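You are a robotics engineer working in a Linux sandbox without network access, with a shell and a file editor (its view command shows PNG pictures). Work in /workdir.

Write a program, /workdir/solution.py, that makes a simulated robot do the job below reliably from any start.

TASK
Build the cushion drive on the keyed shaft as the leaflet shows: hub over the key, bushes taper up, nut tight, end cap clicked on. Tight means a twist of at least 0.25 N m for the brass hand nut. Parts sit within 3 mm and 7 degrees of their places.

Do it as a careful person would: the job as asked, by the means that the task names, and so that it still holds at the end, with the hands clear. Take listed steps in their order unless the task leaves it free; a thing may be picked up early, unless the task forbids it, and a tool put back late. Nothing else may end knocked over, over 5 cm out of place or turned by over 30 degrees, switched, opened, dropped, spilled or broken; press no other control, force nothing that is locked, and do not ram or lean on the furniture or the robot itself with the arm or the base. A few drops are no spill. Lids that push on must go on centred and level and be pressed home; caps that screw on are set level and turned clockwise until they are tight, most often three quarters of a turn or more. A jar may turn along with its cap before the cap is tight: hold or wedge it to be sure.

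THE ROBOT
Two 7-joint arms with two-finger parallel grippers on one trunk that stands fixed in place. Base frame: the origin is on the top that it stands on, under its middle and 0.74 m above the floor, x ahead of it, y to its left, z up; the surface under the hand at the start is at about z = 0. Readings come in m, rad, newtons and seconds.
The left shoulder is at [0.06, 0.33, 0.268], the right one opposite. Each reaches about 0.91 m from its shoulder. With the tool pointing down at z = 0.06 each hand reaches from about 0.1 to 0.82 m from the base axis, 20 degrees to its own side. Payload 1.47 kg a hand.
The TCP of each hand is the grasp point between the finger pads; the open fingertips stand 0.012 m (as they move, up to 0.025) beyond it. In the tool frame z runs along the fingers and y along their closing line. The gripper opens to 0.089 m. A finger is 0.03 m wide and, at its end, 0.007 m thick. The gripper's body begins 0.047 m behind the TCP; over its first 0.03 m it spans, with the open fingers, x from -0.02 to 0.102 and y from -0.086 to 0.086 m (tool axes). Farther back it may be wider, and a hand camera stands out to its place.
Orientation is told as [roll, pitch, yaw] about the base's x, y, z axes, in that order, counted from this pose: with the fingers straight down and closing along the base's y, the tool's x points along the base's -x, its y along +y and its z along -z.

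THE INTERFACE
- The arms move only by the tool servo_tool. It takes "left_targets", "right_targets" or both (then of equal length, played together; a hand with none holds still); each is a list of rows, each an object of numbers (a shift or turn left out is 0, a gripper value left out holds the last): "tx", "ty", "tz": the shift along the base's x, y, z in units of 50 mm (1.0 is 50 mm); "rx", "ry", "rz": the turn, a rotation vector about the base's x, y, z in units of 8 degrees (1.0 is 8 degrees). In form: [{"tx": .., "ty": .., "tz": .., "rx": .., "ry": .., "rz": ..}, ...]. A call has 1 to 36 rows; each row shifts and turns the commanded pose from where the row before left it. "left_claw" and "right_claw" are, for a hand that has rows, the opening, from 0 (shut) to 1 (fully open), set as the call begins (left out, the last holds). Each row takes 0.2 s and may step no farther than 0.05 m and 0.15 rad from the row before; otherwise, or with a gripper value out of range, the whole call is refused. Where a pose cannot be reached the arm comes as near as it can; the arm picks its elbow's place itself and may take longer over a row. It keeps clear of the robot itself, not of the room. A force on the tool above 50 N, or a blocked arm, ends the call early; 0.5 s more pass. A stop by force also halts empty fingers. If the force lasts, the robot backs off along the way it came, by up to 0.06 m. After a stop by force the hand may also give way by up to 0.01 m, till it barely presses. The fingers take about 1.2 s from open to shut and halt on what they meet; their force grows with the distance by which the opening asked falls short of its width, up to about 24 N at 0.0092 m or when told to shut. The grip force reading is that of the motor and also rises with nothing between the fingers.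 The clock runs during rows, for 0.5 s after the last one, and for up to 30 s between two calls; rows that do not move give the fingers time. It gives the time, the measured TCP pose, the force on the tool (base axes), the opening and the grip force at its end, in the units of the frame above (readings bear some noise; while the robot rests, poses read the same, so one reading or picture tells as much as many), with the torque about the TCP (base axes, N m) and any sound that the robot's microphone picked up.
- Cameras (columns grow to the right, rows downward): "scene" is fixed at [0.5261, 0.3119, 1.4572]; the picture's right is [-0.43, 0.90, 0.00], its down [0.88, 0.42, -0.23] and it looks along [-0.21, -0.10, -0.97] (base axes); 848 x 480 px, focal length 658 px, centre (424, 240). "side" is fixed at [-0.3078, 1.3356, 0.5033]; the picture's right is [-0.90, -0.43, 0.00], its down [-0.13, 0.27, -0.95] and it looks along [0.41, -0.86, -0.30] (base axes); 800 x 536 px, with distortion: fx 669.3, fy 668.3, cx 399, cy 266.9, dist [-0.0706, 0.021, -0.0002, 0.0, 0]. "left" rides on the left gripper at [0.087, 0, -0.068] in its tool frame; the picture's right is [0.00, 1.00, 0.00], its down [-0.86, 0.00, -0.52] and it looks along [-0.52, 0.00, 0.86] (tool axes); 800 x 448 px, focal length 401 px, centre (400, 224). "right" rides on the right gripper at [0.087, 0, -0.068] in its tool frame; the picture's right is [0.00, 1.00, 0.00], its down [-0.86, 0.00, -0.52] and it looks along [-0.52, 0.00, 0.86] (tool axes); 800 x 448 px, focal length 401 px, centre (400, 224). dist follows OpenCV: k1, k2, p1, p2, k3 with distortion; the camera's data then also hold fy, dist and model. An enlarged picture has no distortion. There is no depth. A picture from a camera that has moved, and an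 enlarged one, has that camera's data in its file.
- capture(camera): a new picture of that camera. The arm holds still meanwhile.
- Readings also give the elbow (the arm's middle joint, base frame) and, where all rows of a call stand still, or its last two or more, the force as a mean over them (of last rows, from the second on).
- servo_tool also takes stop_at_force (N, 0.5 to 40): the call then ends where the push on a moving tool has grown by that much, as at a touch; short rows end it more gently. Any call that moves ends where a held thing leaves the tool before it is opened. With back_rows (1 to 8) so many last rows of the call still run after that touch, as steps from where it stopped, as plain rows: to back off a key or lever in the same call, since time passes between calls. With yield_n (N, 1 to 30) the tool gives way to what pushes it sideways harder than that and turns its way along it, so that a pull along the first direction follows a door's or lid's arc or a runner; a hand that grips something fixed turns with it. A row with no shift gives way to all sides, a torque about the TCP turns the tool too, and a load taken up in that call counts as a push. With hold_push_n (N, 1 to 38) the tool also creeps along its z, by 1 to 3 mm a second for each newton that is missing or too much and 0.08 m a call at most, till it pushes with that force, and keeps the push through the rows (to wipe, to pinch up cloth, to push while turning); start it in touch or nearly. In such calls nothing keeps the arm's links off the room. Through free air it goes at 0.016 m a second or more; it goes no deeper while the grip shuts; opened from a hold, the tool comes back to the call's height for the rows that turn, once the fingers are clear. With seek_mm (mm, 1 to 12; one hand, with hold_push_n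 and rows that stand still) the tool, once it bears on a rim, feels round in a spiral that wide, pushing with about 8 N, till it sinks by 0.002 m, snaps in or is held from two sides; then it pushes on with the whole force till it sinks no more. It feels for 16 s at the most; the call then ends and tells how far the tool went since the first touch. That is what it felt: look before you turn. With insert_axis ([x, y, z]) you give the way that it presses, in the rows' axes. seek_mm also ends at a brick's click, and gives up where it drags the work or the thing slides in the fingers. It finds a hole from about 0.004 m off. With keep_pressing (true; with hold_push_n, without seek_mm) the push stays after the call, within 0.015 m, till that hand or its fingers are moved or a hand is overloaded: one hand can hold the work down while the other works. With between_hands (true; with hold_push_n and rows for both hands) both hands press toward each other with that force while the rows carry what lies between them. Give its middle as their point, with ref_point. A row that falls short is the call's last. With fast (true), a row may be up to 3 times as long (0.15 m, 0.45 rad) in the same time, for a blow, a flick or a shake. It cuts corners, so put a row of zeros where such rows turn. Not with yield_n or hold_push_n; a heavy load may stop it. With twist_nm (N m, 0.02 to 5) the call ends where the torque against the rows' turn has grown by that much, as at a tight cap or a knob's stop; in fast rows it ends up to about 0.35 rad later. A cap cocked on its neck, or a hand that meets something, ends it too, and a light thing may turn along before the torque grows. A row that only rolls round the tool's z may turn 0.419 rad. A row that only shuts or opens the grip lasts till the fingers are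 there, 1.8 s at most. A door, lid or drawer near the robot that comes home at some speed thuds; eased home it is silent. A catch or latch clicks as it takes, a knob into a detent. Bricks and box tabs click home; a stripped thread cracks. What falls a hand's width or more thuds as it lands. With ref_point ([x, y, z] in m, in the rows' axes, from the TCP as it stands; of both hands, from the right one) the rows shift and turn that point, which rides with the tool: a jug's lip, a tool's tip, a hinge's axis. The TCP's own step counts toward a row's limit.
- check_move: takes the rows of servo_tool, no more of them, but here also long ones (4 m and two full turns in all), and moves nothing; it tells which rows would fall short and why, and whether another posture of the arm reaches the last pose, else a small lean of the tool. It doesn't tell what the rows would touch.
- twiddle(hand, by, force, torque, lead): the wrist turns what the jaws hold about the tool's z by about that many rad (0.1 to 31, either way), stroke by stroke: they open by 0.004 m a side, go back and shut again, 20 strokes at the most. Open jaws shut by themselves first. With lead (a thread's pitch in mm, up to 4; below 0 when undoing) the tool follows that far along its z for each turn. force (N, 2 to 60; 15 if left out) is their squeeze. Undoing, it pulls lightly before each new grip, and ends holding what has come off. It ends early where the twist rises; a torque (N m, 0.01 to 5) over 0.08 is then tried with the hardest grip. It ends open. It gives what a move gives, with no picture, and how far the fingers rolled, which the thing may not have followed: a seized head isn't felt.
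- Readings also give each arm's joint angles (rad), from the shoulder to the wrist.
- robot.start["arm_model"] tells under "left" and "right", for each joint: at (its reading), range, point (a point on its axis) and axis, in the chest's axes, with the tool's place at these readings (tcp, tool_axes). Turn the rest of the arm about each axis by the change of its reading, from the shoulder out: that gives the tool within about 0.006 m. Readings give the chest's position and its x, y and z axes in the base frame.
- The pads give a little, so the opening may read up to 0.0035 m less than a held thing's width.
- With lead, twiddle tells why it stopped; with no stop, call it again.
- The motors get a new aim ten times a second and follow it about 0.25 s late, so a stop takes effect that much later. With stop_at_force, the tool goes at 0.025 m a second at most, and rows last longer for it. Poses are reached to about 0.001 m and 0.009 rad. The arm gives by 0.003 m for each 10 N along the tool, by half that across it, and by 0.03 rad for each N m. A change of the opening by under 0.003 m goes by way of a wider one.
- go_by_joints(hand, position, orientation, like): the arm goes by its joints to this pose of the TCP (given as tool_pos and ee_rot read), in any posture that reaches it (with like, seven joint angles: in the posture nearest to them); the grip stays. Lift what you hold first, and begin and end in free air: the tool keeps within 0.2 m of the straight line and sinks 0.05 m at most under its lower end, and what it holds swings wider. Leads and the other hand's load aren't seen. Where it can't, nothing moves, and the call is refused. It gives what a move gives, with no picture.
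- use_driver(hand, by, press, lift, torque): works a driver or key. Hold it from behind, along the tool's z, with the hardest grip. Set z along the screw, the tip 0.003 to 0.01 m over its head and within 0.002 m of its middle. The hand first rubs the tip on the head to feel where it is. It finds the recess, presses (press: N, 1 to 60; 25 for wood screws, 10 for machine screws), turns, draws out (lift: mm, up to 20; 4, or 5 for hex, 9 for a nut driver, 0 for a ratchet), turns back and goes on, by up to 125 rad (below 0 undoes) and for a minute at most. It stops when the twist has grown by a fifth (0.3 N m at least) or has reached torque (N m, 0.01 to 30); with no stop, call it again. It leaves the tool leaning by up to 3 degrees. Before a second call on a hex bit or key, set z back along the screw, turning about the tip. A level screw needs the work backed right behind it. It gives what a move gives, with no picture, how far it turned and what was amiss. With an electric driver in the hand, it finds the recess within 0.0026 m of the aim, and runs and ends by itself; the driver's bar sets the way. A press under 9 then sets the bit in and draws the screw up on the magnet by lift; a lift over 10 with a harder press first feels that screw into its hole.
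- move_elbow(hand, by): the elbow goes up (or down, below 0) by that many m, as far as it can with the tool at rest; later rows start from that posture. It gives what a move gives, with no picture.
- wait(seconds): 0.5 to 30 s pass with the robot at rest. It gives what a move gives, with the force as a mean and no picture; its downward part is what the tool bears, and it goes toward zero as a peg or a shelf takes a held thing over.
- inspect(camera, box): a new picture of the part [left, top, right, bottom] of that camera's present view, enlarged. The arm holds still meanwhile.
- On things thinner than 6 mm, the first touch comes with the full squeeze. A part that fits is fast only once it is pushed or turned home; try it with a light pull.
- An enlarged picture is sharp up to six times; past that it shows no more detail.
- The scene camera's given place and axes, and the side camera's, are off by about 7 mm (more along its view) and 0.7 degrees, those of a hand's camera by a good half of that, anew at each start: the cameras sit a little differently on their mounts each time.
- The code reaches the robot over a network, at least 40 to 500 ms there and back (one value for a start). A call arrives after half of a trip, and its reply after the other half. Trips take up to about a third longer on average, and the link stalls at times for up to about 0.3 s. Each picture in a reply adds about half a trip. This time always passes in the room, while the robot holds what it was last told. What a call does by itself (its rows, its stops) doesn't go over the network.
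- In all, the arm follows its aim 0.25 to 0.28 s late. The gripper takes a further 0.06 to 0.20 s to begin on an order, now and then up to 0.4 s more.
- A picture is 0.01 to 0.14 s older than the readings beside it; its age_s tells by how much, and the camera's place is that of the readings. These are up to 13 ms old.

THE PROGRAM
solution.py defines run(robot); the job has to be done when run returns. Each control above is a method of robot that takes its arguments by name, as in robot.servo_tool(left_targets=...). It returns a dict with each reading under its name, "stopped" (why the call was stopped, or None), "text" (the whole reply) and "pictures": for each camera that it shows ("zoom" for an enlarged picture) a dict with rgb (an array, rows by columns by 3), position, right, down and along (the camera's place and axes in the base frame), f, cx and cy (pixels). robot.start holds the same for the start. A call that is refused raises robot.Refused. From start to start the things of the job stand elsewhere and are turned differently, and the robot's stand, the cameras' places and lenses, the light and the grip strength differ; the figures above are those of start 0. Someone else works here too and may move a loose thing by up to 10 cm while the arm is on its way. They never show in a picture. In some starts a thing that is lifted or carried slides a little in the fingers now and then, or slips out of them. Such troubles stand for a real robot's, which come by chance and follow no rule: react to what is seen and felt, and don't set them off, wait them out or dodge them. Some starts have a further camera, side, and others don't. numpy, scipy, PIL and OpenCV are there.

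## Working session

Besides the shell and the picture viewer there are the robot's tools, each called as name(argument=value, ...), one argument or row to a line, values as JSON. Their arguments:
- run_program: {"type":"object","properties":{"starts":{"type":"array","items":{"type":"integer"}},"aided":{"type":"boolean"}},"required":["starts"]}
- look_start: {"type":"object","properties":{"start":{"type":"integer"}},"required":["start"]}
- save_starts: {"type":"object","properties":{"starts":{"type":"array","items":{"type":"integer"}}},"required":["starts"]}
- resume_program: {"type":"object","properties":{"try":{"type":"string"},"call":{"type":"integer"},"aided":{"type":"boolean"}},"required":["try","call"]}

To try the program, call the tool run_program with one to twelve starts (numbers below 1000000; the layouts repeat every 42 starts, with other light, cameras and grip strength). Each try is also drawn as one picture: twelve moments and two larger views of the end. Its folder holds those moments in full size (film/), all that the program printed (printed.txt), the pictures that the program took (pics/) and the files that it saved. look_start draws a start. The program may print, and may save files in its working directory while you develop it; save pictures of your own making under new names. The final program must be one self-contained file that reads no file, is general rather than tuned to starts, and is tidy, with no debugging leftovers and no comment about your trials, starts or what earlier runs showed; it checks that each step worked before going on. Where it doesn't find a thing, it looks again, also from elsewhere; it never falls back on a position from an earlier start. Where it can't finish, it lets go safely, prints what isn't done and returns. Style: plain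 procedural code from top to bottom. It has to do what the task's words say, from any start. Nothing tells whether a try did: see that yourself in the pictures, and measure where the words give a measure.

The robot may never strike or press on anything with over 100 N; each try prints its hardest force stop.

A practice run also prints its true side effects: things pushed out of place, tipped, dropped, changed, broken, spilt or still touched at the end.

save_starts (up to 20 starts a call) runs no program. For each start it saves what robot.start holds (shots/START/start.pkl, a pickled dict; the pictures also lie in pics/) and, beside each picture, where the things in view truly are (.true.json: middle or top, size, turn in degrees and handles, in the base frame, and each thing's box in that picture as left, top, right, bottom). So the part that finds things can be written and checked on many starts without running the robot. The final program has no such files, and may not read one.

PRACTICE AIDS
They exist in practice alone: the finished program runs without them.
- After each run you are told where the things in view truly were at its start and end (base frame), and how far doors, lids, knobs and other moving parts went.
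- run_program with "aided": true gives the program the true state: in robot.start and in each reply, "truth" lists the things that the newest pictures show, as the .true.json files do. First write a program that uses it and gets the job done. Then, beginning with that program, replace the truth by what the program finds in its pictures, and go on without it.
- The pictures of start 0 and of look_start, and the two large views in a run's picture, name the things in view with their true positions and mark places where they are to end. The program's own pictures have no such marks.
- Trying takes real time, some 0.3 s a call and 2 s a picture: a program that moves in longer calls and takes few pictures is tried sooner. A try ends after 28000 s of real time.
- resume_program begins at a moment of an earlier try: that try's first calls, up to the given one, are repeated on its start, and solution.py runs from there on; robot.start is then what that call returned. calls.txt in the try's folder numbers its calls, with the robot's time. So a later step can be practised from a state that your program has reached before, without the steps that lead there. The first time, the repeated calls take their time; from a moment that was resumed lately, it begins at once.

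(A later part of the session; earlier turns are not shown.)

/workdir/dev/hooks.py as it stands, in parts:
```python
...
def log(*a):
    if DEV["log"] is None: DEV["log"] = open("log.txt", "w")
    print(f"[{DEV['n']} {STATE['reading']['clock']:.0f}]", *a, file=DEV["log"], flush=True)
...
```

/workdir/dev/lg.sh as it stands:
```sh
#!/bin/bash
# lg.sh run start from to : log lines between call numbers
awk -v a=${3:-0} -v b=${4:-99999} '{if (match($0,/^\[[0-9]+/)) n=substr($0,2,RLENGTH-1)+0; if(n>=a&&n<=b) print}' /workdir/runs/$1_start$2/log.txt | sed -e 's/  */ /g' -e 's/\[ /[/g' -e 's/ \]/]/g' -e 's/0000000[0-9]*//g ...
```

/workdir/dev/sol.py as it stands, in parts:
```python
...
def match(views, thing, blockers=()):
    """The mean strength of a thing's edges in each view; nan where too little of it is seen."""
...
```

```bash
cd /workdir/dev; python3 odd.py 021 77 70 43 45 | cut -c1-200 | awk '!s[substr($0,index($0,"]"))]++' | head -120
```

```text
== 77 seeks {'bush': 5}
   hub [75 142] NOTE inject hub [301.6 49.6 143.] t 0.2 hd 43 yaw 179.9 m 0.62 of 13 13
   hub [88 159] <sightings_on_things> ['hub [301. 50.5 27.7] t 0.0 hd 167 yaw -179.3 m 0.65True']
   hub [88 159] <find_again> []
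   pin [143 265] NOTE inject pin [337. 150.3 43.1] t 0.4 hd -63 yaw -7.3 m 0.67 of 4 10
   pin [156 282] <sightings_on_things> []
   pin [165 312] <sightings_on_things> ['pin [323.5 130.7 14.8] t 1.2 hd 93 yaw 0.0 m 0.32None']
   pin [208 385] <find_again> ['pin [412.1 33.4 -0.] t 0.0 hd -170 yaw 0.0 m 0.57', 'pin [410.8 322.4 7.1] t 0.0 hd -148 yaw -0.0 m 0.56', 'pin [486. 148.3 0.] t 0.0 hd 12 yaw -
   bush [320 550] NOTE inject bush [314.3 23. 143.9] t 0.6 hd -176 yaw -94.9 m 0.69 of 16 18
   bush [334 573] <sightings_on_things> ['bush [319.4 27.7 37.8] t 12.3 hd -168 yaw -0.3 m 0.63None', 'bush [317.4 25.7 57.5] t 172.5 hd 52 yaw 179.9 m 0.54None']
   bush [334 573] <find_again> ['bush [386.4 -281.1 0.] t 0.0 hd -71 yaw 0.0 m 0.75', 'bush [470.8 -105.5 -0.] t 0.0 hd 177 yaw -0.0 m 0.74', 'bush [472.5 78.2 0.] t 0.0 hd -96 y
   bush [334 573] <choose_plan> None
   bush [379 677] <check_seated> True bush [337.9 70.7 39.5] t 0.0 hd 130 yaw 0.0 m 0.35 | tr [-2.9 1.3 1.] t 0 yaw -39.0
   bush [459 831] <check_seated> False bush [299.9 8.3 42.7] t 7.7 hd 104 yaw -0.3 m 0.55 | tr [-1.6 -2.7 -2.1] t 0 yaw 156.0
   bush [471 849] <measure_held> False shift(tool) [-3.21 0.01 3.46] turn [-0. -7.2 0.1] bush [303. 13.6 81.3] t 6.9 hd -104 yaw -15.6 m 0.51 | tr [-0.7 -2.3 1.2] t 8 yaw 143.0
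   bush [484 869] <check_seated> True bush [301.6 7.8 39.5] t 0.0 hd 79 yaw 0.0 m 0.38 | tr [-2.6 -0.8 1.] t 0 yaw 158.0
== 70 seeks {'bush': 3}
   pin [99 178] NOTE inject pin [352.8 201.5 48.2] t 0.8 hd -159 yaw -72.9 m 0.43 of 34 45
   pin [112 194] <sightings_on_things> ['pin [347.3 171.5 15.] t 0.4 hd 65 yaw 0.0 m 0.54None']
   pin [112 194] <find_again> ['pin [358.1 383.2 0.] t 0.0 hd -30 yaw -0.0 m 0.65', 'pin [406.9 281.1 0.] t 0.0 hd -112 yaw -0.0 m 0.62', 'pin [444.9 205.1 -0.] t 0.0 hd -94 yaw
   bush [262 413] NOTE inject bush [286.5 19.6 83.7] t 0.3 hd 39 yaw 63.7 m 0.71 of 24 24
   bush [276 434] <find_again> ['bush [361. -204.7 0.] t 0.0 hd 11 yaw 0.0 m 0.75', 'bush [427.6 -107.8 0.] t 0.0 hd 83 yaw -0.0 m 0.74', 'bush [425.7 -165.9 0.] t 0.0 hd 6 yaw 0
   bush [308 521] <check_seated> False bush [286.5 21.6 44.6] t 11.6 hd 99 yaw 0.4 m 0.37 | tr [-3.1 2.3 -2.9] t 9 yaw 101.0
   bush [312 531] <inspect_part> True bush [284. 26. 44.6] t 11.6 hd 104 yaw 5.2 m 0.63 moved [-2.5 4.4 -0.] | tr [-0.5 -2.1 -2.9] t 9 yaw 101.0
   bush [317 538] <inspect_part> True bush [283.8 25.5 44.6] t 11.6 hd 106 yaw 7.7 m 0.72 moved [-0.2 -0.5 -0.] | tr [-0.2 -1.5 -2.9] t 9 yaw 101.0
   bush [335 560] <sightings_on_things> ['bush [285.2 21.6 39.5] t 0.0 hd 128 yaw 0.0 m 0.57True']
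   bush [366 628] NOTE inject bush [250.7 -42.6 84.7] t 0.2 hd 105 yaw 37.3 m 0.67 of 14 15
   bush [379 647] <sightings_on_things> ['bush [263.3 -51.6 34.] t 9.3 hd -135 yaw -0.6 m 0.34None', 'bush [268.2 -58.4 38.6] t 170.0 hd 88 yaw 179.9 m 0.33None', 'bush [251.5 -4
   bush [379 647] <find_again> ['bush [425.7 -165.9 0.] t 0.0 hd 6 yaw 0.0 m 0.74', 'bush [389.3 -273.5 0.] t 0.0 hd -50 yaw 0.0 m 0.73', 'bush [325.5 39.7 11.] t 90.0 hd -75 yaw
   bush [391 684] <measure_held> True shift(tool) [-1.86 -0.09 2.1] turn [0. 4. -0.4] bush [249.6 40.9 82.4] t 4.3 hd -75 yaw 41.3 m 0.44 | tr [-0.8 2.8 1.2] t 5 yaw -40.0
== 43 seeks {'bush': 4}
   hub [74 137] NOTE inject hub [414.2 155.5 51.7] t 0.5 hd 80 yaw -100.0 m 0.55 of 12 21
   hub [87 155] <find_again> ['hub [419.3 150.2 14.5] t 0.0 hd 156 yaw -102.0 m 0.59']
   bush [340 503] NOTE inject bush [480. 106.3 51.3] t 0.1 hd -178 yaw -0.0 m 0.68 of 1 12
   bush [353 522] <find_again> ['bush [485.9 -224.8 0.] t 0.0 hd -21 yaw 0.0 m 0.74', 'bush [513.8 47.1 11.] t 90.0 hd 144 yaw 137.6 m 0.61']
   sleeve [417 644] NOTE inject sleeve [350.6 169.1 40.1] t 0.3 hd -105 yaw -102.8 m 0.70 of 34 42
   sleeve [430 662] <find_again> ['sleeve [359.3 186.9 -0.] t 0.0 hd -151 yaw -0.0 m 0.67']
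   spacer [520 798] NOTE inject spacer [337.6 2.5 112.6] t 0.4 hd 151 yaw 16.1 m 0.52 of 7 11
   spacer [534 821] <find_again> ['spacer [365.3 74.9 31.9] t 90.0 hd 179 yaw 179.7 m 0.53']
== 45 seeks {'pin': 1, 'bush': 3}
   pin [188 301] NOTE inject pin [356.8 289.2 45.5] t 0.2 hd -129 yaw -47.0 m 0.53 of 18 27
   pin [201 317] <find_again> ['pin [491.3 391.8 -0.] t 0.0 hd 129 yaw 0.0 m 0.55', 'pin [357.4 281.8 10.3] t 97.0 hd 62 yaw -117.8 m 0.43']
   pin [201 317] <choose_plan> pin left cost 4.63 open 0.019 lean 23 pick [0.3672 0.3004 0.0328] to pin [347.5 -12.5 10.3] t 97.0 hd 45 yaw -135.0 m 0.00
   pin [218 369] <choose_plan> pin left cost 5.23 open 0.026 lean 57 pick [0.48 0.1841 0.028] to drive
   bush [390 667] NOTE inject bush [272.3 163.8 146.2] t 0.4 hd -142 yaw 1.5 m 0.68 of 20 22
   bush [403 684] <sightings_on_things> ['bush [268. 161.6 48.8] t 97.7 hd -72 yaw 114.7 m 0.46None', 'bush [268.2 161.8 49.] t 98.8 hd -73 yaw 106.3 m 0.46None', 'bush [274.9 14
   bush [403 684] <find_again> ['bush [268. 161.6 48.8] t 97.7 hd -72 yaw 114.7 m 0.46']
```

```bash
cd /workdir/dev; cat > slips.py <<'E'
import re,glob,sys,numpy as np
for f in sorted(glob.glob('/workdir/runs/0[12]*_start*/log.txt')):
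    L=[re.sub(r' +',' ',l).replace('[ ','[') for l in open(f)]; lift=None; kind=''
    for i,l in enumerate(L):
        m=re.match(r'\[(\d+) (\d+)\] move \w+ \[([^\]]*)\] \w+ err \[([^\]]*)\]',l)
        if 'CHECKPOINT' in l: kind=l.split()[-1]
        if m:
            p=np.array(m[3].split(),float)+np.array(m[4].split(),float)/1000
            if "{'width': 0}" in l: lift=(int(m[1]),int(m[2]),p)
            if 'left the tool' in L[i-1] and lift: print(f.split('/')[-2],kind,'calls',int(m[1])-lift[0],'t',int(m[2])-lift[1],re.search(r'row \d+',L[i-1])[0],'moved',((p-lift[2])*1000).round(),'togo',round(np.linalg.norm(np.array(m[4].split(),float))))
        if '<measure_held' in l and 'False' in l: print('      slide',f.split('/')[-2],l[l.index('shift'):][:75])
E
python3 slips.py; W=170 ./lg.sh 021 63 79 93 | grep -v look | cut -c1-140
```

```text
013_start34 pin calls 2 t 6 row 18 moved [-188. -265.   53.] togo 34
013_start34 bush calls 2 t 4 row 10 moved [-35.  55. 166.] togo 239
013_start34 pulley calls 2 t 2 row 1 moved [ 1. -1. 52.] togo 223
017_start42 pin calls 2 t 2 row 1 moved [ 0.  1. 54.] togo 440
017_start42 pin calls 2 t 5 row 16 moved [ 90. -74. 138.] togo 402
017_start49 bush calls 2 t 4 row 9 moved [-14. -56. 147.] togo 122
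017_start49 bush calls 6 t 7 row 1 moved [-2. -2. 12.] togo 3
      slide 017_start53 shift(tool) [-9.57 0.13 6.99] turn [0. -2.3 0. ] pin [348.1 -70.4 47.9] til
      slide 017_start53 shift(tool) [-2.53 0.02 -8.94] turn [-0.1 -30.4 -0.3] pin [252.3 -22.9 66.3
017_start62 pin calls 2 t 2 row 3 moved [ 0. -3. 84.] togo 82
      slide 017_start73 shift(tool) [8.25 -0.07 8.53] turn [0. 29.8 -0.1] pin [322.4 -62.7 47.4] ti
      slide 017_start73 shift(tool) [-8.47 0.11 -8.7 ] turn [-0. -30.2 -0. ] pin [264. -40.9 68.8] 
017_start73 pin calls 2 t 3 row 1 moved [ 8. -1. 51.] togo 113
      slide 017_start73 shift(tool) [-1.3 0.12 3.52] turn [0. -5.2 -0. ] pin [268. -67.1 51.9] tilt
017_start73 pin calls 10 t 13 row 2 moved [-1. -1. 20.] togo 7
020_start54 pulley calls 1 t 3 row 3 moved [ 0.  4. 50.] togo 4
020_start64 hub calls 2 t 4 row 9 moved [  4. -31.  47.] togo 189
020_start73 pin calls 2 t 5 row 7 moved [-19. -16.  46.] togo 67
      slide 021_start49 shift(tool) [0.6 -0.14 7.92] turn [-0.1 -0.5 -0.9] hub [299.1 -49.8 133.3] 
      slide 021_start77 shift(tool) [-3.21 0.01 3.46] turn [-0. -7.2 0.1] bush [303. 13.6 81.3] til
[79 148] <find_again 1.3s> ['hub [-29.7 184.3 -0.] tilt 0.0 hd 152 yaw 33.9 m 0.71']
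[79 148] CHECKPOINT hub
[79 148] <choose_plan 1.4s> hub left cost 1.32 open 0.048 lean 20 pick [-0.0352 0.178 0.0549] to drive
[80 152] move left [0.038 0.175 0.25] ok err [0.9 -0.1 0.3] [-1. 0. -0.] F [-0.6 0.1 0.7] w 0.0882 
[81 154] gbj left [-0.051 0.16 0.25] ok err [-0.4 0. -0.4] [-3. -1. -0.] F [0.1 0.9 0.2] w 0.0882 dq 0.01 
[82 156] move left [-0.051 0.16 0.121] ok err [-0.2 1.3 0.1] [2. -4. 0.] F [0.4 -0.6 0.6] w 0.0484 {'width': 0.048} 
[84 157] <inspect_part 0.6s> True hub [-29.2 184.2 -0.] tilt 0.0 hd 51 yaw 33.9 m 0.59 moved [0.5 -0.1 0.] | true off [-0.8 -0.2 -0.2] tilt 
[86 159] move left [-0.039 0.173 0.074] ok err [0.5 1.3 0.4] [0. -3. 3.] F [-0.1 -0.5 0.1] w 0.0484 {'speed': 0.1} 
[87 161] move left [-0.035 0.178 0.055] ok err [0.5 0.8 -0.] [0. -3. 1.] F [0.9 0.2 -0.3] w 0.0484 {'saf': 7} 
[88 162] move left [-0.035 0.178 0.055] ok err [0.1 0.8 0.2] [0. -3. 1.] F [0.6 -0.3 -0.2] w 0.0339 {'width': 0} 
[89 164] move left [-0.044 0.168 0.105] ok err [1.1 0. 1.3] [4. 2. -0.] F [0.1 -0.2 -5.6] w 0.0339 {'speed': 0.1} 
[89 164] <plan_put 0.1s> lean 20 seat [0.2499 0.2003 0.0277]
[89 164] <plan_put 0.1s> None
[89 164] <plan_put 0.1s> None
[89 164] <plan_put 0.0s> None
[89 164] <plan_put 0.0s> None
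[89 164] <plan_put 0.1s> None
[89 164] <plan_put 0.0s> None
[89 164] <plan_put 0.0s> None
[90 168] move left [-0.044 0.168 0.054] ok err [1.3 0.4 1.7] [5. -0. 1.] F [0.5 0.4 -5.4] w 0.0339 {'saf': 5} 
[91 169] move left [-0.042 0.168 0.056] ok err [0.8 -0.3 0.6] [0. 0. 0.] F [-0.5 1. 0.2] w 0.0536 {'width': np.float64(0.054)} 
[92 171] move left [-0.042 0.168 0.13] ok err [1. -0.2 2.1] [-2. 1. -0.] F [-0.5 0.2 0.7] w 0.0536 {'speed': 0.1} 
[93 173] move left [-0.042 0.168 0.3] ok err [-0.6 0.4 1.1] [-2. 3. 0.] F [-0.2 1.1 -0.8] w 0.0536 
```

```bash
cd /workdir; wc -l dev/src/*; cat dev/build.sh
```

```text
  208 dev/src/10_shapes.py
  141 dev/src/20_vision.py
  343 dev/src/30_find.py
  264 dev/src/40_arm.py
  212 dev/src/50_plan.py
  146 dev/src/60_job.py
  366 dev/src/70_handle.py
 1680 total
#!/bin/bash
cd /workdir; cat dev/src/*.py > dev/sol.py
if [ "$1" = final ]; then cp dev/sol.py solution.py; elif [ -n "$1" ]; then cat dev/sol.py dev/hooks.py $1 > solution.py; fi
```

```bash
cd /workdir/dev; cat src/10_shapes.py src/40_arm.py
```

```text
"""Build the cushion drive: hub, pins, bushes, sleeve, pulley, washer, spacer, nut and cap."""
import re

import cv2
import numpy as np
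from scipy import ndimage
from scipy.optimize import least_squares
from scipy.spatial.transform import Rotation

MM = 0.001
UP = np.array([0.0, 0.0, 1.0])

# ---------------------------------------------------------------- shapes

# Outlines of the turned parts: (radius, height) in mm, up the outside and down the bore.
OUTLINE = {
    "shaft": [(0, 16), (20, 16), (20, 26.3), (10, 26.3), (10, 95), (8.5, 96.5), (4.6, 96.5), (4.6, 125.5),
              (3.9, 126), (3.9, 128.4), (0, 128.4)],
    "hub": [(10.3, 0), (52.8, 0), (52.8, 7.8), (17, 8), (17, 45.9), (16.4, 46.5), (11.3, 46.5), (10.3, 45.4)],
    "pin": [(0, 0), (3.7, 0), (4.9, 1.2), (4.9, 7.4), (9, 7.4), (9, 11.2), (6, 11.4), (6, 34.3), (4.8, 35.5),
            (0, 35.5)],
    "bush": [(8.2, 0.2), (11, 0.2), (11, 17), (9, 21), (6.8, 21), (6.3, 20.5), (6.3, 2.1)],
    "sleeve": [(17.3, 0.3), (26, 0.3), (26, 4), (21, 4), (21, 37.2), (20.4, 37.8), (18.2, 37.8), (17.3, 37)],
    "pulley": [(23.5, 0), (64.6, 0), (65.6, 1.2), (65.6, 3.5), (58.5, 9.7), (65.6, 16), (65.6, 18), (26.9, 18),
               (26.9, 32), (26, 33), (21.3, 32.8), (21.3, 2.2)],
    "washer": [(11.6, 0), (26, 0), (26, 7.4), (25.4, 8), (11.3, 8), (10.3, 7), (10.3, 1.3)],
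    "spacer": [(12.5, 0), (14.6, 0), (15.9, 1.4), (15.9, 16.5), (15.4, 17), (11.2, 17), (10.3, 16), (10.3, 2.8)],
    "nut": [(5.3, 0), (12, 0), (12, 6), (19.6, 6), (19.6, 18), (6.1, 18), (5.3, 17.2)],
    "cap": [(5.5, 0), (9.5, 0), (9.5, 13.5), (5.6, 16.7), (0, 16.7), (0, 12), (5.5, 12)],
    "stand": [(0, 0), (64, 0), (64, 12), (47, 14), (47, 140), (58, 160), (58, 320), (0, 320)],
    "post": [(0, 0), (50, 0), (50, 45), (40, 45), (40, 95), (0, 95)],
    "pole": [(0, 0), (18, 0), (18, 500), (0, 500)],
}
HEIGHT = {kind: max(z for _, z in line) * MM for kind, line in OUTLINE.items()}
RADIUS = {kind: max(r for r, _ in line) * MM for kind, line in OUTLINE.items()}
# The six holes of hub and pulley: radius, chamfer and height of their face, in mm.
HOLES = {"hub": (5.2, 0.6, 8), "pulley": (11.7, 0.1, 18)}
HOLE_CIRCLE = 0.042
HOLE_ANGLES = np.radians(np.arange(30, 360, 60))
# In the leaflet's order: the height of each part's foot when it is home, and where it first has to fit.
SEAT = {"hub": 0.0277, "pin": 0.0283, "bush": 0.0395, "sleeve": 0.0357, "pulley": 0.0397, "washer": 0.0742,
        "spacer": 0.0822, "nut": 0.107, "cap": 0.120}
ENTRY = {"hub": 0.0965, "pin": 0.0357, "bush": 0.0638, "sleeve": 0.0742, "pulley": 0.0735, "washer": 0.0965,
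         "spacer": 0.0965, "nut": 0.1284, "cap": 0.1284}
# Fixtures are boxes (low corner, high corner) in their own frames.
BOXES = {
    "shaft": np.array([[-65, -75, 0], [65, 75, 16]]) * MM,
    "rack": np.array([[-18, -148.5, 0], [18, 148.5, 14.5]]) * MM,
    "leaflet": np.array([[0, -210, 5], [150, 210, 302]]) * MM,
    "stand": np.array([[-100, -35, 0], [0, 35, 55]]) * MM,
    "post": np.array([[-135, -32, 82], [64, 32, 112]]) * MM,
}
SCREWS = np.array([[x, y, 17] for x in (-53, 53) for y in (-63, 63)]) * MM
CELL, RIM = 0.25, 60
# The gripper's palm, body, control box, camera, camera stalk and wrist, in the tool frame.
BODY = np.array([[[-20, -48, -77], [20, 48, -47]], [[-36, -50, -170], [36, 50, -77]],
                 [[-58, -20, -116], [-30, 20, -80]], [[74, -14, -96], [108, 14, -60]],
                 [[36, -8, -125], [80, 8, -88]], [[-48, -48, -300], [48, 48, -170]]]) * MM


def unit(vector):
    return vector / (np.linalg.norm(vector, axis=-1, keepdims=True) + 1e-12)


def turn(vector):
    return Rotation.from_rotvec(vector).as_matrix()


def turn_between(first, second):
    return Rotation.from_matrix(second @ np.swapaxes(first, -1, -2)).as_rotvec()


def wrap(angle, period=2 * np.pi):
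    return (angle + period / 2) % period - period / 2


def level(angle):
    return np.stack([np.cos(angle), np.sin(angle), 0 * np.asarray(angle)], -1)


def heading(vector):
    return np.arctan2(vector[..., 1], vector[..., 0])


def make_thing(kind, place, axes=np.eye(3)):
    """A thing's frame lies in the middle of its foot, with z along its axis."""
    return {"kind": kind, "p": np.array(place, float), "R": axes}


def middle(thing):
    return thing["p"] + thing["R"][:, 2] * HEIGHT[thing["kind"]] / 2


def tilt_of(thing):
    return np.arccos(np.clip(thing["R"][2, 2], -1, 1))


def corners(low, high):
    return np.stack(np.meshgrid(*np.column_stack([low, high])), -1).reshape(-1, 3)


def distance_table(kind):
    """Signed distance to a part's outline over (height, radius)."""
    line = np.array(OUTLINE[kind], float)
    line[line[:, 0] == 0, 0] = -2
    size = ((line.max(0) + [RIM, 2 * RIM]) / CELL).astype(int)
    solid = np.zeros(size[::-1], np.uint8)
    cv2.fillPoly(solid, [np.round((line + [0, RIM]) / CELL).astype(np.int32)], 1)
    return (ndimage.distance_transform_edt(1 - solid) - ndimage.distance_transform_edt(solid) + solid) * CELL * MM


DISTANCE = {kind: distance_table(kind) for kind in OUTLINE}


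def box_distance(points, low, high):
    out = np.maximum(low - points, points - high)
    return np.linalg.norm(np.maximum(out, 0), axis=-1) + np.minimum(out.max(-1), 0)


def distance_to(thing, points):
    """Signed distance from points to a thing."""
    kind = thing["kind"]
    local = (points - thing["p"]) @ thing["R"]
    if kind not in OUTLINE:
        return box_distance(local, *BOXES[kind])
    table = DISTANCE[kind]
    radius = np.hypot(local[..., 0], local[..., 1])
    row = np.clip((local[..., 2] / MM + RIM) / CELL + 0.5, 0, table.shape[0] - 1).astype(int)
    column = np.minimum(radius / MM / CELL + 0.5, table.shape[1] - 1).astype(int)
    distance = table[row, column]
    if kind in HOLES:
        angle = wrap(heading(local) - HOLE_ANGLES[0], np.pi / 3)
        off = np.hypot(radius * np.cos(angle) - HOLE_CIRCLE, radius * np.sin(angle))
        distance = np.maximum(distance, (HOLES[kind][0] + HOLES[kind][1] / 2) * MM - off)
    if kind in BOXES:
        distance = np.minimum(distance, box_distance(local, *BOXES[kind]))
    return distance


def ring(radius, height, centre=(0, 0, 0)):
    """Points and tangents of a level circle, sizes in mm."""
    angle = np.linspace(0, 2 * np.pi, int(np.clip(radius * 4, 20, 72)), endpoint=False)
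    return np.hstack([(level(angle) * radius + UP * height) * MM + centre, level(angle + np.pi / 2)])


def stroke(start, end, count):
    """Points and tangents of a straight edge."""
    start, end = np.array(start, float), np.array(end, float)
    points = start + (np.arange(count)[:, None] + 0.5) / count * (end - start)
    return np.hstack([points, np.tile(unit(end - start), (count, 1))])


def frame_edges(ends, count):
    return [stroke(ends[i - 1], ends[i], count) for i in range(len(ends))]


def fixed_edges(kind):
    """The creases of a thing, as points and tangents in its own frame."""
    edges = [ring(r, z) for r, z in OUTLINE.get(kind, []) if r > 0]
    if kind in HOLES:
        radius, chamfer, face = HOLES[kind]
        for centre in level(HOLE_ANGLES) * HOLE_CIRCLE:
            edges += [ring(radius + chamfer, face, centre), ring(radius, face - chamfer, centre)]
    if kind in BOXES:
        (x0, y0, z0), (x1, y1, z1) = BOXES[kind]
        if kind == "leaflet":
            edges += frame_edges([(x0, y0, z0), (x0, y1, z0), (x0, y1, z1), (x0, y0, z1)], 60)
        else:
            edges += frame_edges([(x0, y0, z1), (x1, y0, z1), (x1, y1, z1), (x0, y1, z1)], 30)
    if kind == "shaft":
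        edges += [ring(r, 0, screw) for screw in SCREWS for r in (2.3, 4.3)]
    return np.vstack(edges)


EDGES = {kind: fixed_edges(kind) for kind in {**OUTLINE, **BOXES}}


def outline_edges(thing, eye):
    """Creases and silhouette lines of a thing as seen from a point, in the base frame."""
    seen_from = (eye - thing["p"]) @ thing["R"]
    away, bearing = np.hypot(*seen_from[:2]), heading(seen_from)
    edges = [EDGES[thing["kind"]]]
    line = np.array(OUTLINE.get(thing["kind"], [(0, 0)])) * MM
    for (r0, z0), (r1, z1) in zip(line[:-1], line[1:]):
        if z1 - z0 > 3 * MM:
            cosine = (r0 + (r1 - r0) / (z1 - z0) * (seen_from[2] - z0)) / (away + 1e-9)
            if abs(cosine) < 0.9:
                for side in level(bearing + np.array([-1, 1]) * np.arccos(cosine)):
                    count = int(min((z1 - z0) / (1.2 * MM), 24))
                    edges.append(stroke(side * r0 + UP * z0, side * r1 + UP * z1, count))
    edges = np.vstack(edges)
    return edges[:, :3] @ thing["R"].T + thing["p"], edges[:, 3:] @ thing["R"].T


def tip_reach(width):
    """How far the fingertips stand beyond the TCP at this opening."""
    return -0.030 + np.sqrt(0.055 ** 2 - (width / 2 - 0.009) ** 2)


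def finger_boxes(width):
    """Pads, finger backs and links as boxes in the tool frame."""
    half, tip = width / 2, tip_reach(width)
    boxes = np.array([[[-0.015, half, tip - 0.045], [0.015, half + 0.007, tip]],
                      [[-0.012, half + 0.005, tip - 0.06], [0.012, half + 0.014, tip - 0.012]],
                      [[-0.015, half + 0.004, tip - 0.075], [0.015, half + 0.024, tip - 0.042]],
                      [[-0.008, half + 0.01, tip - 0.095], [0.008, half / 1.25 + 0.051, tip - 0.06]]])
    return np.vstack([boxes, np.sort(boxes * [1, -1, 1], axis=1)])



# ---------------------------------------------------------------- moving

DOWN, AT_ZERO = np.diag([1.0, -1.0, -1.0]), np.diag([-1.0, 1.0, -1.0])
CAMERA = np.array([0.087, 0.0, -0.068])
OPEN, SAFE_HEIGHT = 0.089, 0.21
# How far the arm gives for each newton, along the tool's axes.
GIVE = np.array([0.00015, 0.00015, 0.0003])
OTHER = {"left": "right", "right": "left"}
OUTWARD = {"left": 1, "right": -1}


def call(name, **arguments):
    """Use one of the robot's controls and keep its readings; a held part goes along with its hand."""
    reply = getattr(STATE["robot"], name)(**arguments)
    if "left_tool_pos" in reply:
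        before = {hand: tool_pose(hand) for hand in SHOULDER}
        STATE["reading"] = reply
        for hand, part in STATE["held"].items():
            part.update(carried(part, before[hand], tool_pose(hand)))
    for sound in re.findall("snap|pop", str(reply.get("heard"))):
        STATE["snapped"] = sound == "snap" and STATE["step"] == "cap"
    return reply


def carried(part, before, after):
    """Where a held part is after the tool has gone from one pose to another."""
    rotation = after[1] @ before[1].T
    return {**part, "p": after[0] + rotation @ (part["p"] - before[0]), "R": rotation @ part["R"]}


def reading(hand, name):
    return np.array(STATE["reading"][f"{hand}_{name}"])


def tool_pose(hand):
    return reading(hand, "tool_pos"), Rotation.from_euler("xyz", reading(hand, "ee_rot")).as_matrix() @ AT_ZERO


def tool_axes(yaw, pitch=0.0):
    """Fingers down, the camera's side toward a heading, pitched about the closing line."""
    return turn(UP * yaw) @ turn([0, pitch, 0]) @ DOWN


def raised(pose, by=0.0, least=0.0):
    place = pose[0] + UP * by
    return place + UP * max(least - place[2], 0), pose[1]


def backed(pose, by):
    return pose[0] - pose[1][:, 2] * by, pose[1]


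def look(hand):
    """A picture from a hand, once the arm has come to rest."""
    call("wait", seconds=0.5)
    picture = call("capture", camera=hand)["pictures"][hand]
    return make_view(picture, hand, tool_pose(hand), reading(hand, "width"))


def forward(hand, joints):
    """Tool places and axes, joint points and joint axes for rows of joint angles."""
    model, chest = STATE["robot"].start["arm_model"][hand], np.array(STATE["reading"]["chest position"])
    rotation, shift, points, axes = np.tile(np.eye(3), (len(joints), 1, 1)), chest, [], []
    for angle, point, axis in zip((joints - model["at"]).T, np.array(model["point"]), unit(np.array(model["axis"]))):
        points.append(rotation @ point + shift)
        axes.append(rotation @ axis)
        rotation = rotation @ turn(angle[:, None] * axis)
        shift = points[-1] - rotation @ point
    return (rotation @ model["tcp"] + shift, rotation @ np.array(model["tool_axes"]).T,
            np.stack(points, 1), np.stack(axes, 1))


def inverse(hand, places, axes, near=None):
    """Elbow-up joint angles for rows of tool poses, and how far each stays inside the joints' ranges."""
    low, high = np.array(STATE["robot"].start["arm_model"][hand]["range"]).T
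    joints = np.tile([0, -0.2, 0, 1.4, 0, 1.6, 0] if near is None else near, (len(places), 1))
    if near is None:
        senses = np.sign(forward(hand, joints[:1])[3][0, :, 2])
        bearing = heading(places - 0.27 * axes[:, :, 2] - SHOULDER[hand])
        joints[:, 0] = senses[0] * bearing
        joints[:, 6] = senses[6] * wrap(heading(np.cross(UP, axes[:, :, 1])) - bearing)
    ease = np.array([1, 1, 0.3, 1, 1, 1, 1])
    for _ in range(25):
        now, now_axes, points, spins = forward(hand, joints)
        error = np.hstack([places - now, 0.3 * turn_between(now_axes, axes)])
        if abs(error).max() < 1e-4:
            break
        slopes = np.concatenate([np.cross(spins, now[:, None] - points), 0.3 * spins], 2) * ease[:, None]
        damped = slopes.transpose(0, 2, 1) @ slopes + 1e-3 * np.eye(6)
        step = (slopes @ np.linalg.solve(damped, error[..., None]))[..., 0] * ease
        step /= np.maximum(abs(step).max(1, keepdims=True) / 0.4, 1)
        joints = np.clip(joints + step, low - 0.2, high + 0.2)
    room = np.minimum(joints - low, high - joints).min(1)
    return joints, np.where(abs(error).max(1) < 0.001, room, -1.0)


def joints_for(hand, pose, near=None):
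    joints, room = inverse(hand, pose[0][None], pose[1][None], near)
    return joints[0] if room[0] > (0 if near is None else -1) else None


def box_points(low, high, spacing):
    """Points on the faces of a box."""
    ticks = [np.linspace(a, b, 1 + int(np.ceil((b - a) / spacing))) for a, b in zip(low, high)]
    points = np.stack(np.meshgrid(*ticks), -1).reshape(-1, 3)
    return points[box_distance(points, low, high) > -1e-9]


def finger_points(width):
    return np.vstack([box_points(*box, spacing * MM) for box, spacing in zip(finger_boxes(width), (5, 7, 10, 12) * 2)])


BODY_POINTS = np.vstack([box_points(*box, spacing * MM) for box, spacing in zip(BODY, (10, 25, 14, 14, 16, 34))])


def hand_points(*widths):
    """Points on the hand in the tool frame, with the fingers at each of these openings."""
    return np.vstack([BODY_POINTS] + [finger_points(width) for width in widths])


def bounds(thing):
    """The low and the high corner of a box round a thing, in the base frame."""
    kind = thing["kind"]
    ends = [corners(*BOXES[kind])] if kind in BOXES else []
    if kind in OUTLINE:
        ends.append(corners([-RADIUS[kind], -RADIUS[kind], 0], [RADIUS[kind], RADIUS[kind], HEIGHT[kind]]))
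    ends = np.vstack(ends) @ thing["R"].T + thing["p"]
    return ends.min(0), ends.max(0)


def clearance(points, places, axes, things):
    """For rows of tool poses: the least distance of points on the tool from the things and the bench top."""
    points = points @ axes.transpose(0, 2, 1) + places[:, None]
    gap = points[..., 2].min(1) + 0.002
    points = points.reshape(-1, 3)
    for thing in things:
        low, high = bounds(thing)
        near = np.nonzero(np.all((points > low - 0.03) & (points < high + 0.03), axis=1))[0]
        np.minimum.at(gap, near * len(gap) // len(points), distance_to(thing, points[near]))
    return gap


def settle(hand, goal, exact=True):
    """Note where the arm is now aimed; tells whether it got to the goal without a stop."""
    place, axes = tool_pose(hand)
    arrived = (np.linalg.norm(place - goal[0]) < 0.008 and np.linalg.norm(turn_between(axes, goal[1])) < 0.035
               and not STATE["reading"]["stopped"])
    force = reading(hand, "force")
    give = axes @ (GIVE * (force @ axes)) * (np.linalg.norm(force) > 4)
    STATE["aim"][hand] = goal if arrived and exact else (place - give, axes)
    return arrived


def rows_through(hand, poses, speed):
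    """Rows of the servo that lead straight from pose to pose."""
    (place, axes), rows = STATE["aim"][hand], []
    for goal, goal_axes in poses:
        shift, spin = goal - place, turn_between(axes, goal_axes)
        count = int(np.ceil(max(np.linalg.norm(shift) / (0.2 * speed), np.linalg.norm(spin) / 0.14, 1)))
        row = np.r_[shift / 0.05, np.degrees(spin) / 8] / count
        rows += [dict(zip(("tx", "ty", "tz", "rx", "ry", "rz"), row.tolist()))] * count
        place, axes = goal, goal_axes
    return rows


def within_reach(hand, pose):
    """Whether the arm would get from here to a pose, give or take a little."""
    text = call("check_move", **{hand + "_targets": rows_through(hand, [pose], 0.2)})["text"]
    return all(float(metres) < 0.0025 for metres in re.findall(r"short by ([\d.]+) m", text))


def move(hand, poses, speed=0.2, width=None, **options):
    """Move the tool straight from pose to pose; tells whether it got to the last."""
    rows = rows_through(hand, poses, speed)
    if width is not None:
        options[hand + "_claw"] = float(min(width / OPEN, 1))
    for first in range(0, len(rows), 36):
        if call("servo_tool", **{hand + "_targets": rows[first:first + 36]}, **options)["stopped"]:
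            break
    return settle(hand, poses[-1], "hold_push_n" not in options)


def ease_to(hand, goal, tolerance, point=0 * UP):
    """Go gently to a pose, aiming off till a point of the tool is in place; tells whether nothing was in the way."""
    aim = goal
    for _ in range(4):
        if not move(hand, [aim], stop_at_force=7):
            return False
        place, axes = tool_pose(hand)
        miss = goal[0] - place + (goal[1] - axes) @ point
        if np.linalg.norm(miss * [1, 1, 0.5]) < tolerance:
            break
        aim = (aim[0] + miss, aim[1])
    return True


def set_fingers(hand, width):
    move(hand, [STATE["aim"][hand]], width=width)
    return reading(hand, "width")


def swing(hand, goal, points, things, lowest, margin):
    """The lowest clear way by the joints from over here to over a goal: its poses and last joint angles."""
    for height in np.arange(lowest, 0.4, 0.02):
        ends = [raised(pose, least=height) for pose in (tool_pose(hand), goal)]
        first, last = joints_for(hand, ends[0], reading(hand, "joint angles")), joints_for(hand, ends[1])
        if first is not None and last is not None:
            count = 2 + int(max(abs(last - first)[:6].max() / 0.05, abs(last - first)[6] / 0.13))
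            places, axes, _, _ = forward(hand, np.linspace(first, last, count))
            gaps = clearance(points, places, axes, things)
            near_ends = [0.7 * gaps[end] + 0.1 * np.linalg.norm(places - places[end], axis=1) for end in (0, -1)]
            if np.all(gaps > np.minimum(margin, np.minimum(*near_ends))):
                return [ends[0], *zip(places[1:-1], axes[1:-1]), ends[1]], last
    return None, None


def lowered(way, points, things, margin):
    """A way let down toward the bench wherever nothing stands under it."""
    places, axes = map(np.array, zip(*way))
    heights, free = places[:, 2].copy(), np.r_[False, np.ones(len(way) - 2, bool), False]
    for drop in np.arange(0.01, 0.2, 0.01):
        sunk = places - UP * drop
        free &= (clearance(points, sunk, axes, things) > margin) & (clearance(points, sunk, axes, []) > 0.04)
        heights[free] = sunk[free, 2]
    heights = ndimage.maximum_filter1d(heights, 3)
    heights = (heights - 0.03 * abs(np.subtract.outer(*[np.arange(len(way))] * 2))).max(1)
    return list(zip(places * [1, 1, 0] + UP * np.minimum(heights, places[:, 2])[:, None], axes))


def go_by_joints(hand, pose, joints):
    angles = Rotation.from_matrix(pose[1] @ AT_ZERO).as_euler("xyz")
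    try:
        call("go_by_joints", hand=hand, position=pose[0].tolist(), orientation=angles.tolist(), like=joints.tolist())
    except STATE["robot"].Refused:
        return False
    return settle(hand, pose, exact=False)


def travel(hand, pose, width=OPEN):
    """Bring an empty hand to a pose, over all that stands on the bench; the other hand makes way."""
    if STATE["parked"][OTHER[hand]] is False:
        park(OTHER[hand])
    STATE["parked"][hand] = False
    way, joints = swing(hand, pose, hand_points(width), STATE["things"], SAFE_HEIGHT, 0.03)
    if way is None:
        return False
    if way[0][0][2] > reading(hand, "tool_pos")[2] + 0.005:
        move(hand, [way[0]])
    if not go_by_joints(hand, way[-1], joints) and not move(hand, way):
        return False
    if way[-1][0][2] > pose[0][2] + 0.001 or abs(reading(hand, "width") - width) > 0.004:
        return move(hand, [pose], width=width)
    return True


def park(hand):
    """Swing an arm out to its own side."""
    STATE["parked"][OTHER[hand]], other = True, STATE["parked"][OTHER[hand]]
    bearing = OUTWARD[hand] * np.pi / 2
    arrived = travel(hand, (SHOULDER[hand] + level(bearing) * 0.44 + UP * 0.42, tool_axes(bearing)))
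    STATE["parked"].update({hand: arrived, OTHER[hand]: other})
    return arrived
```

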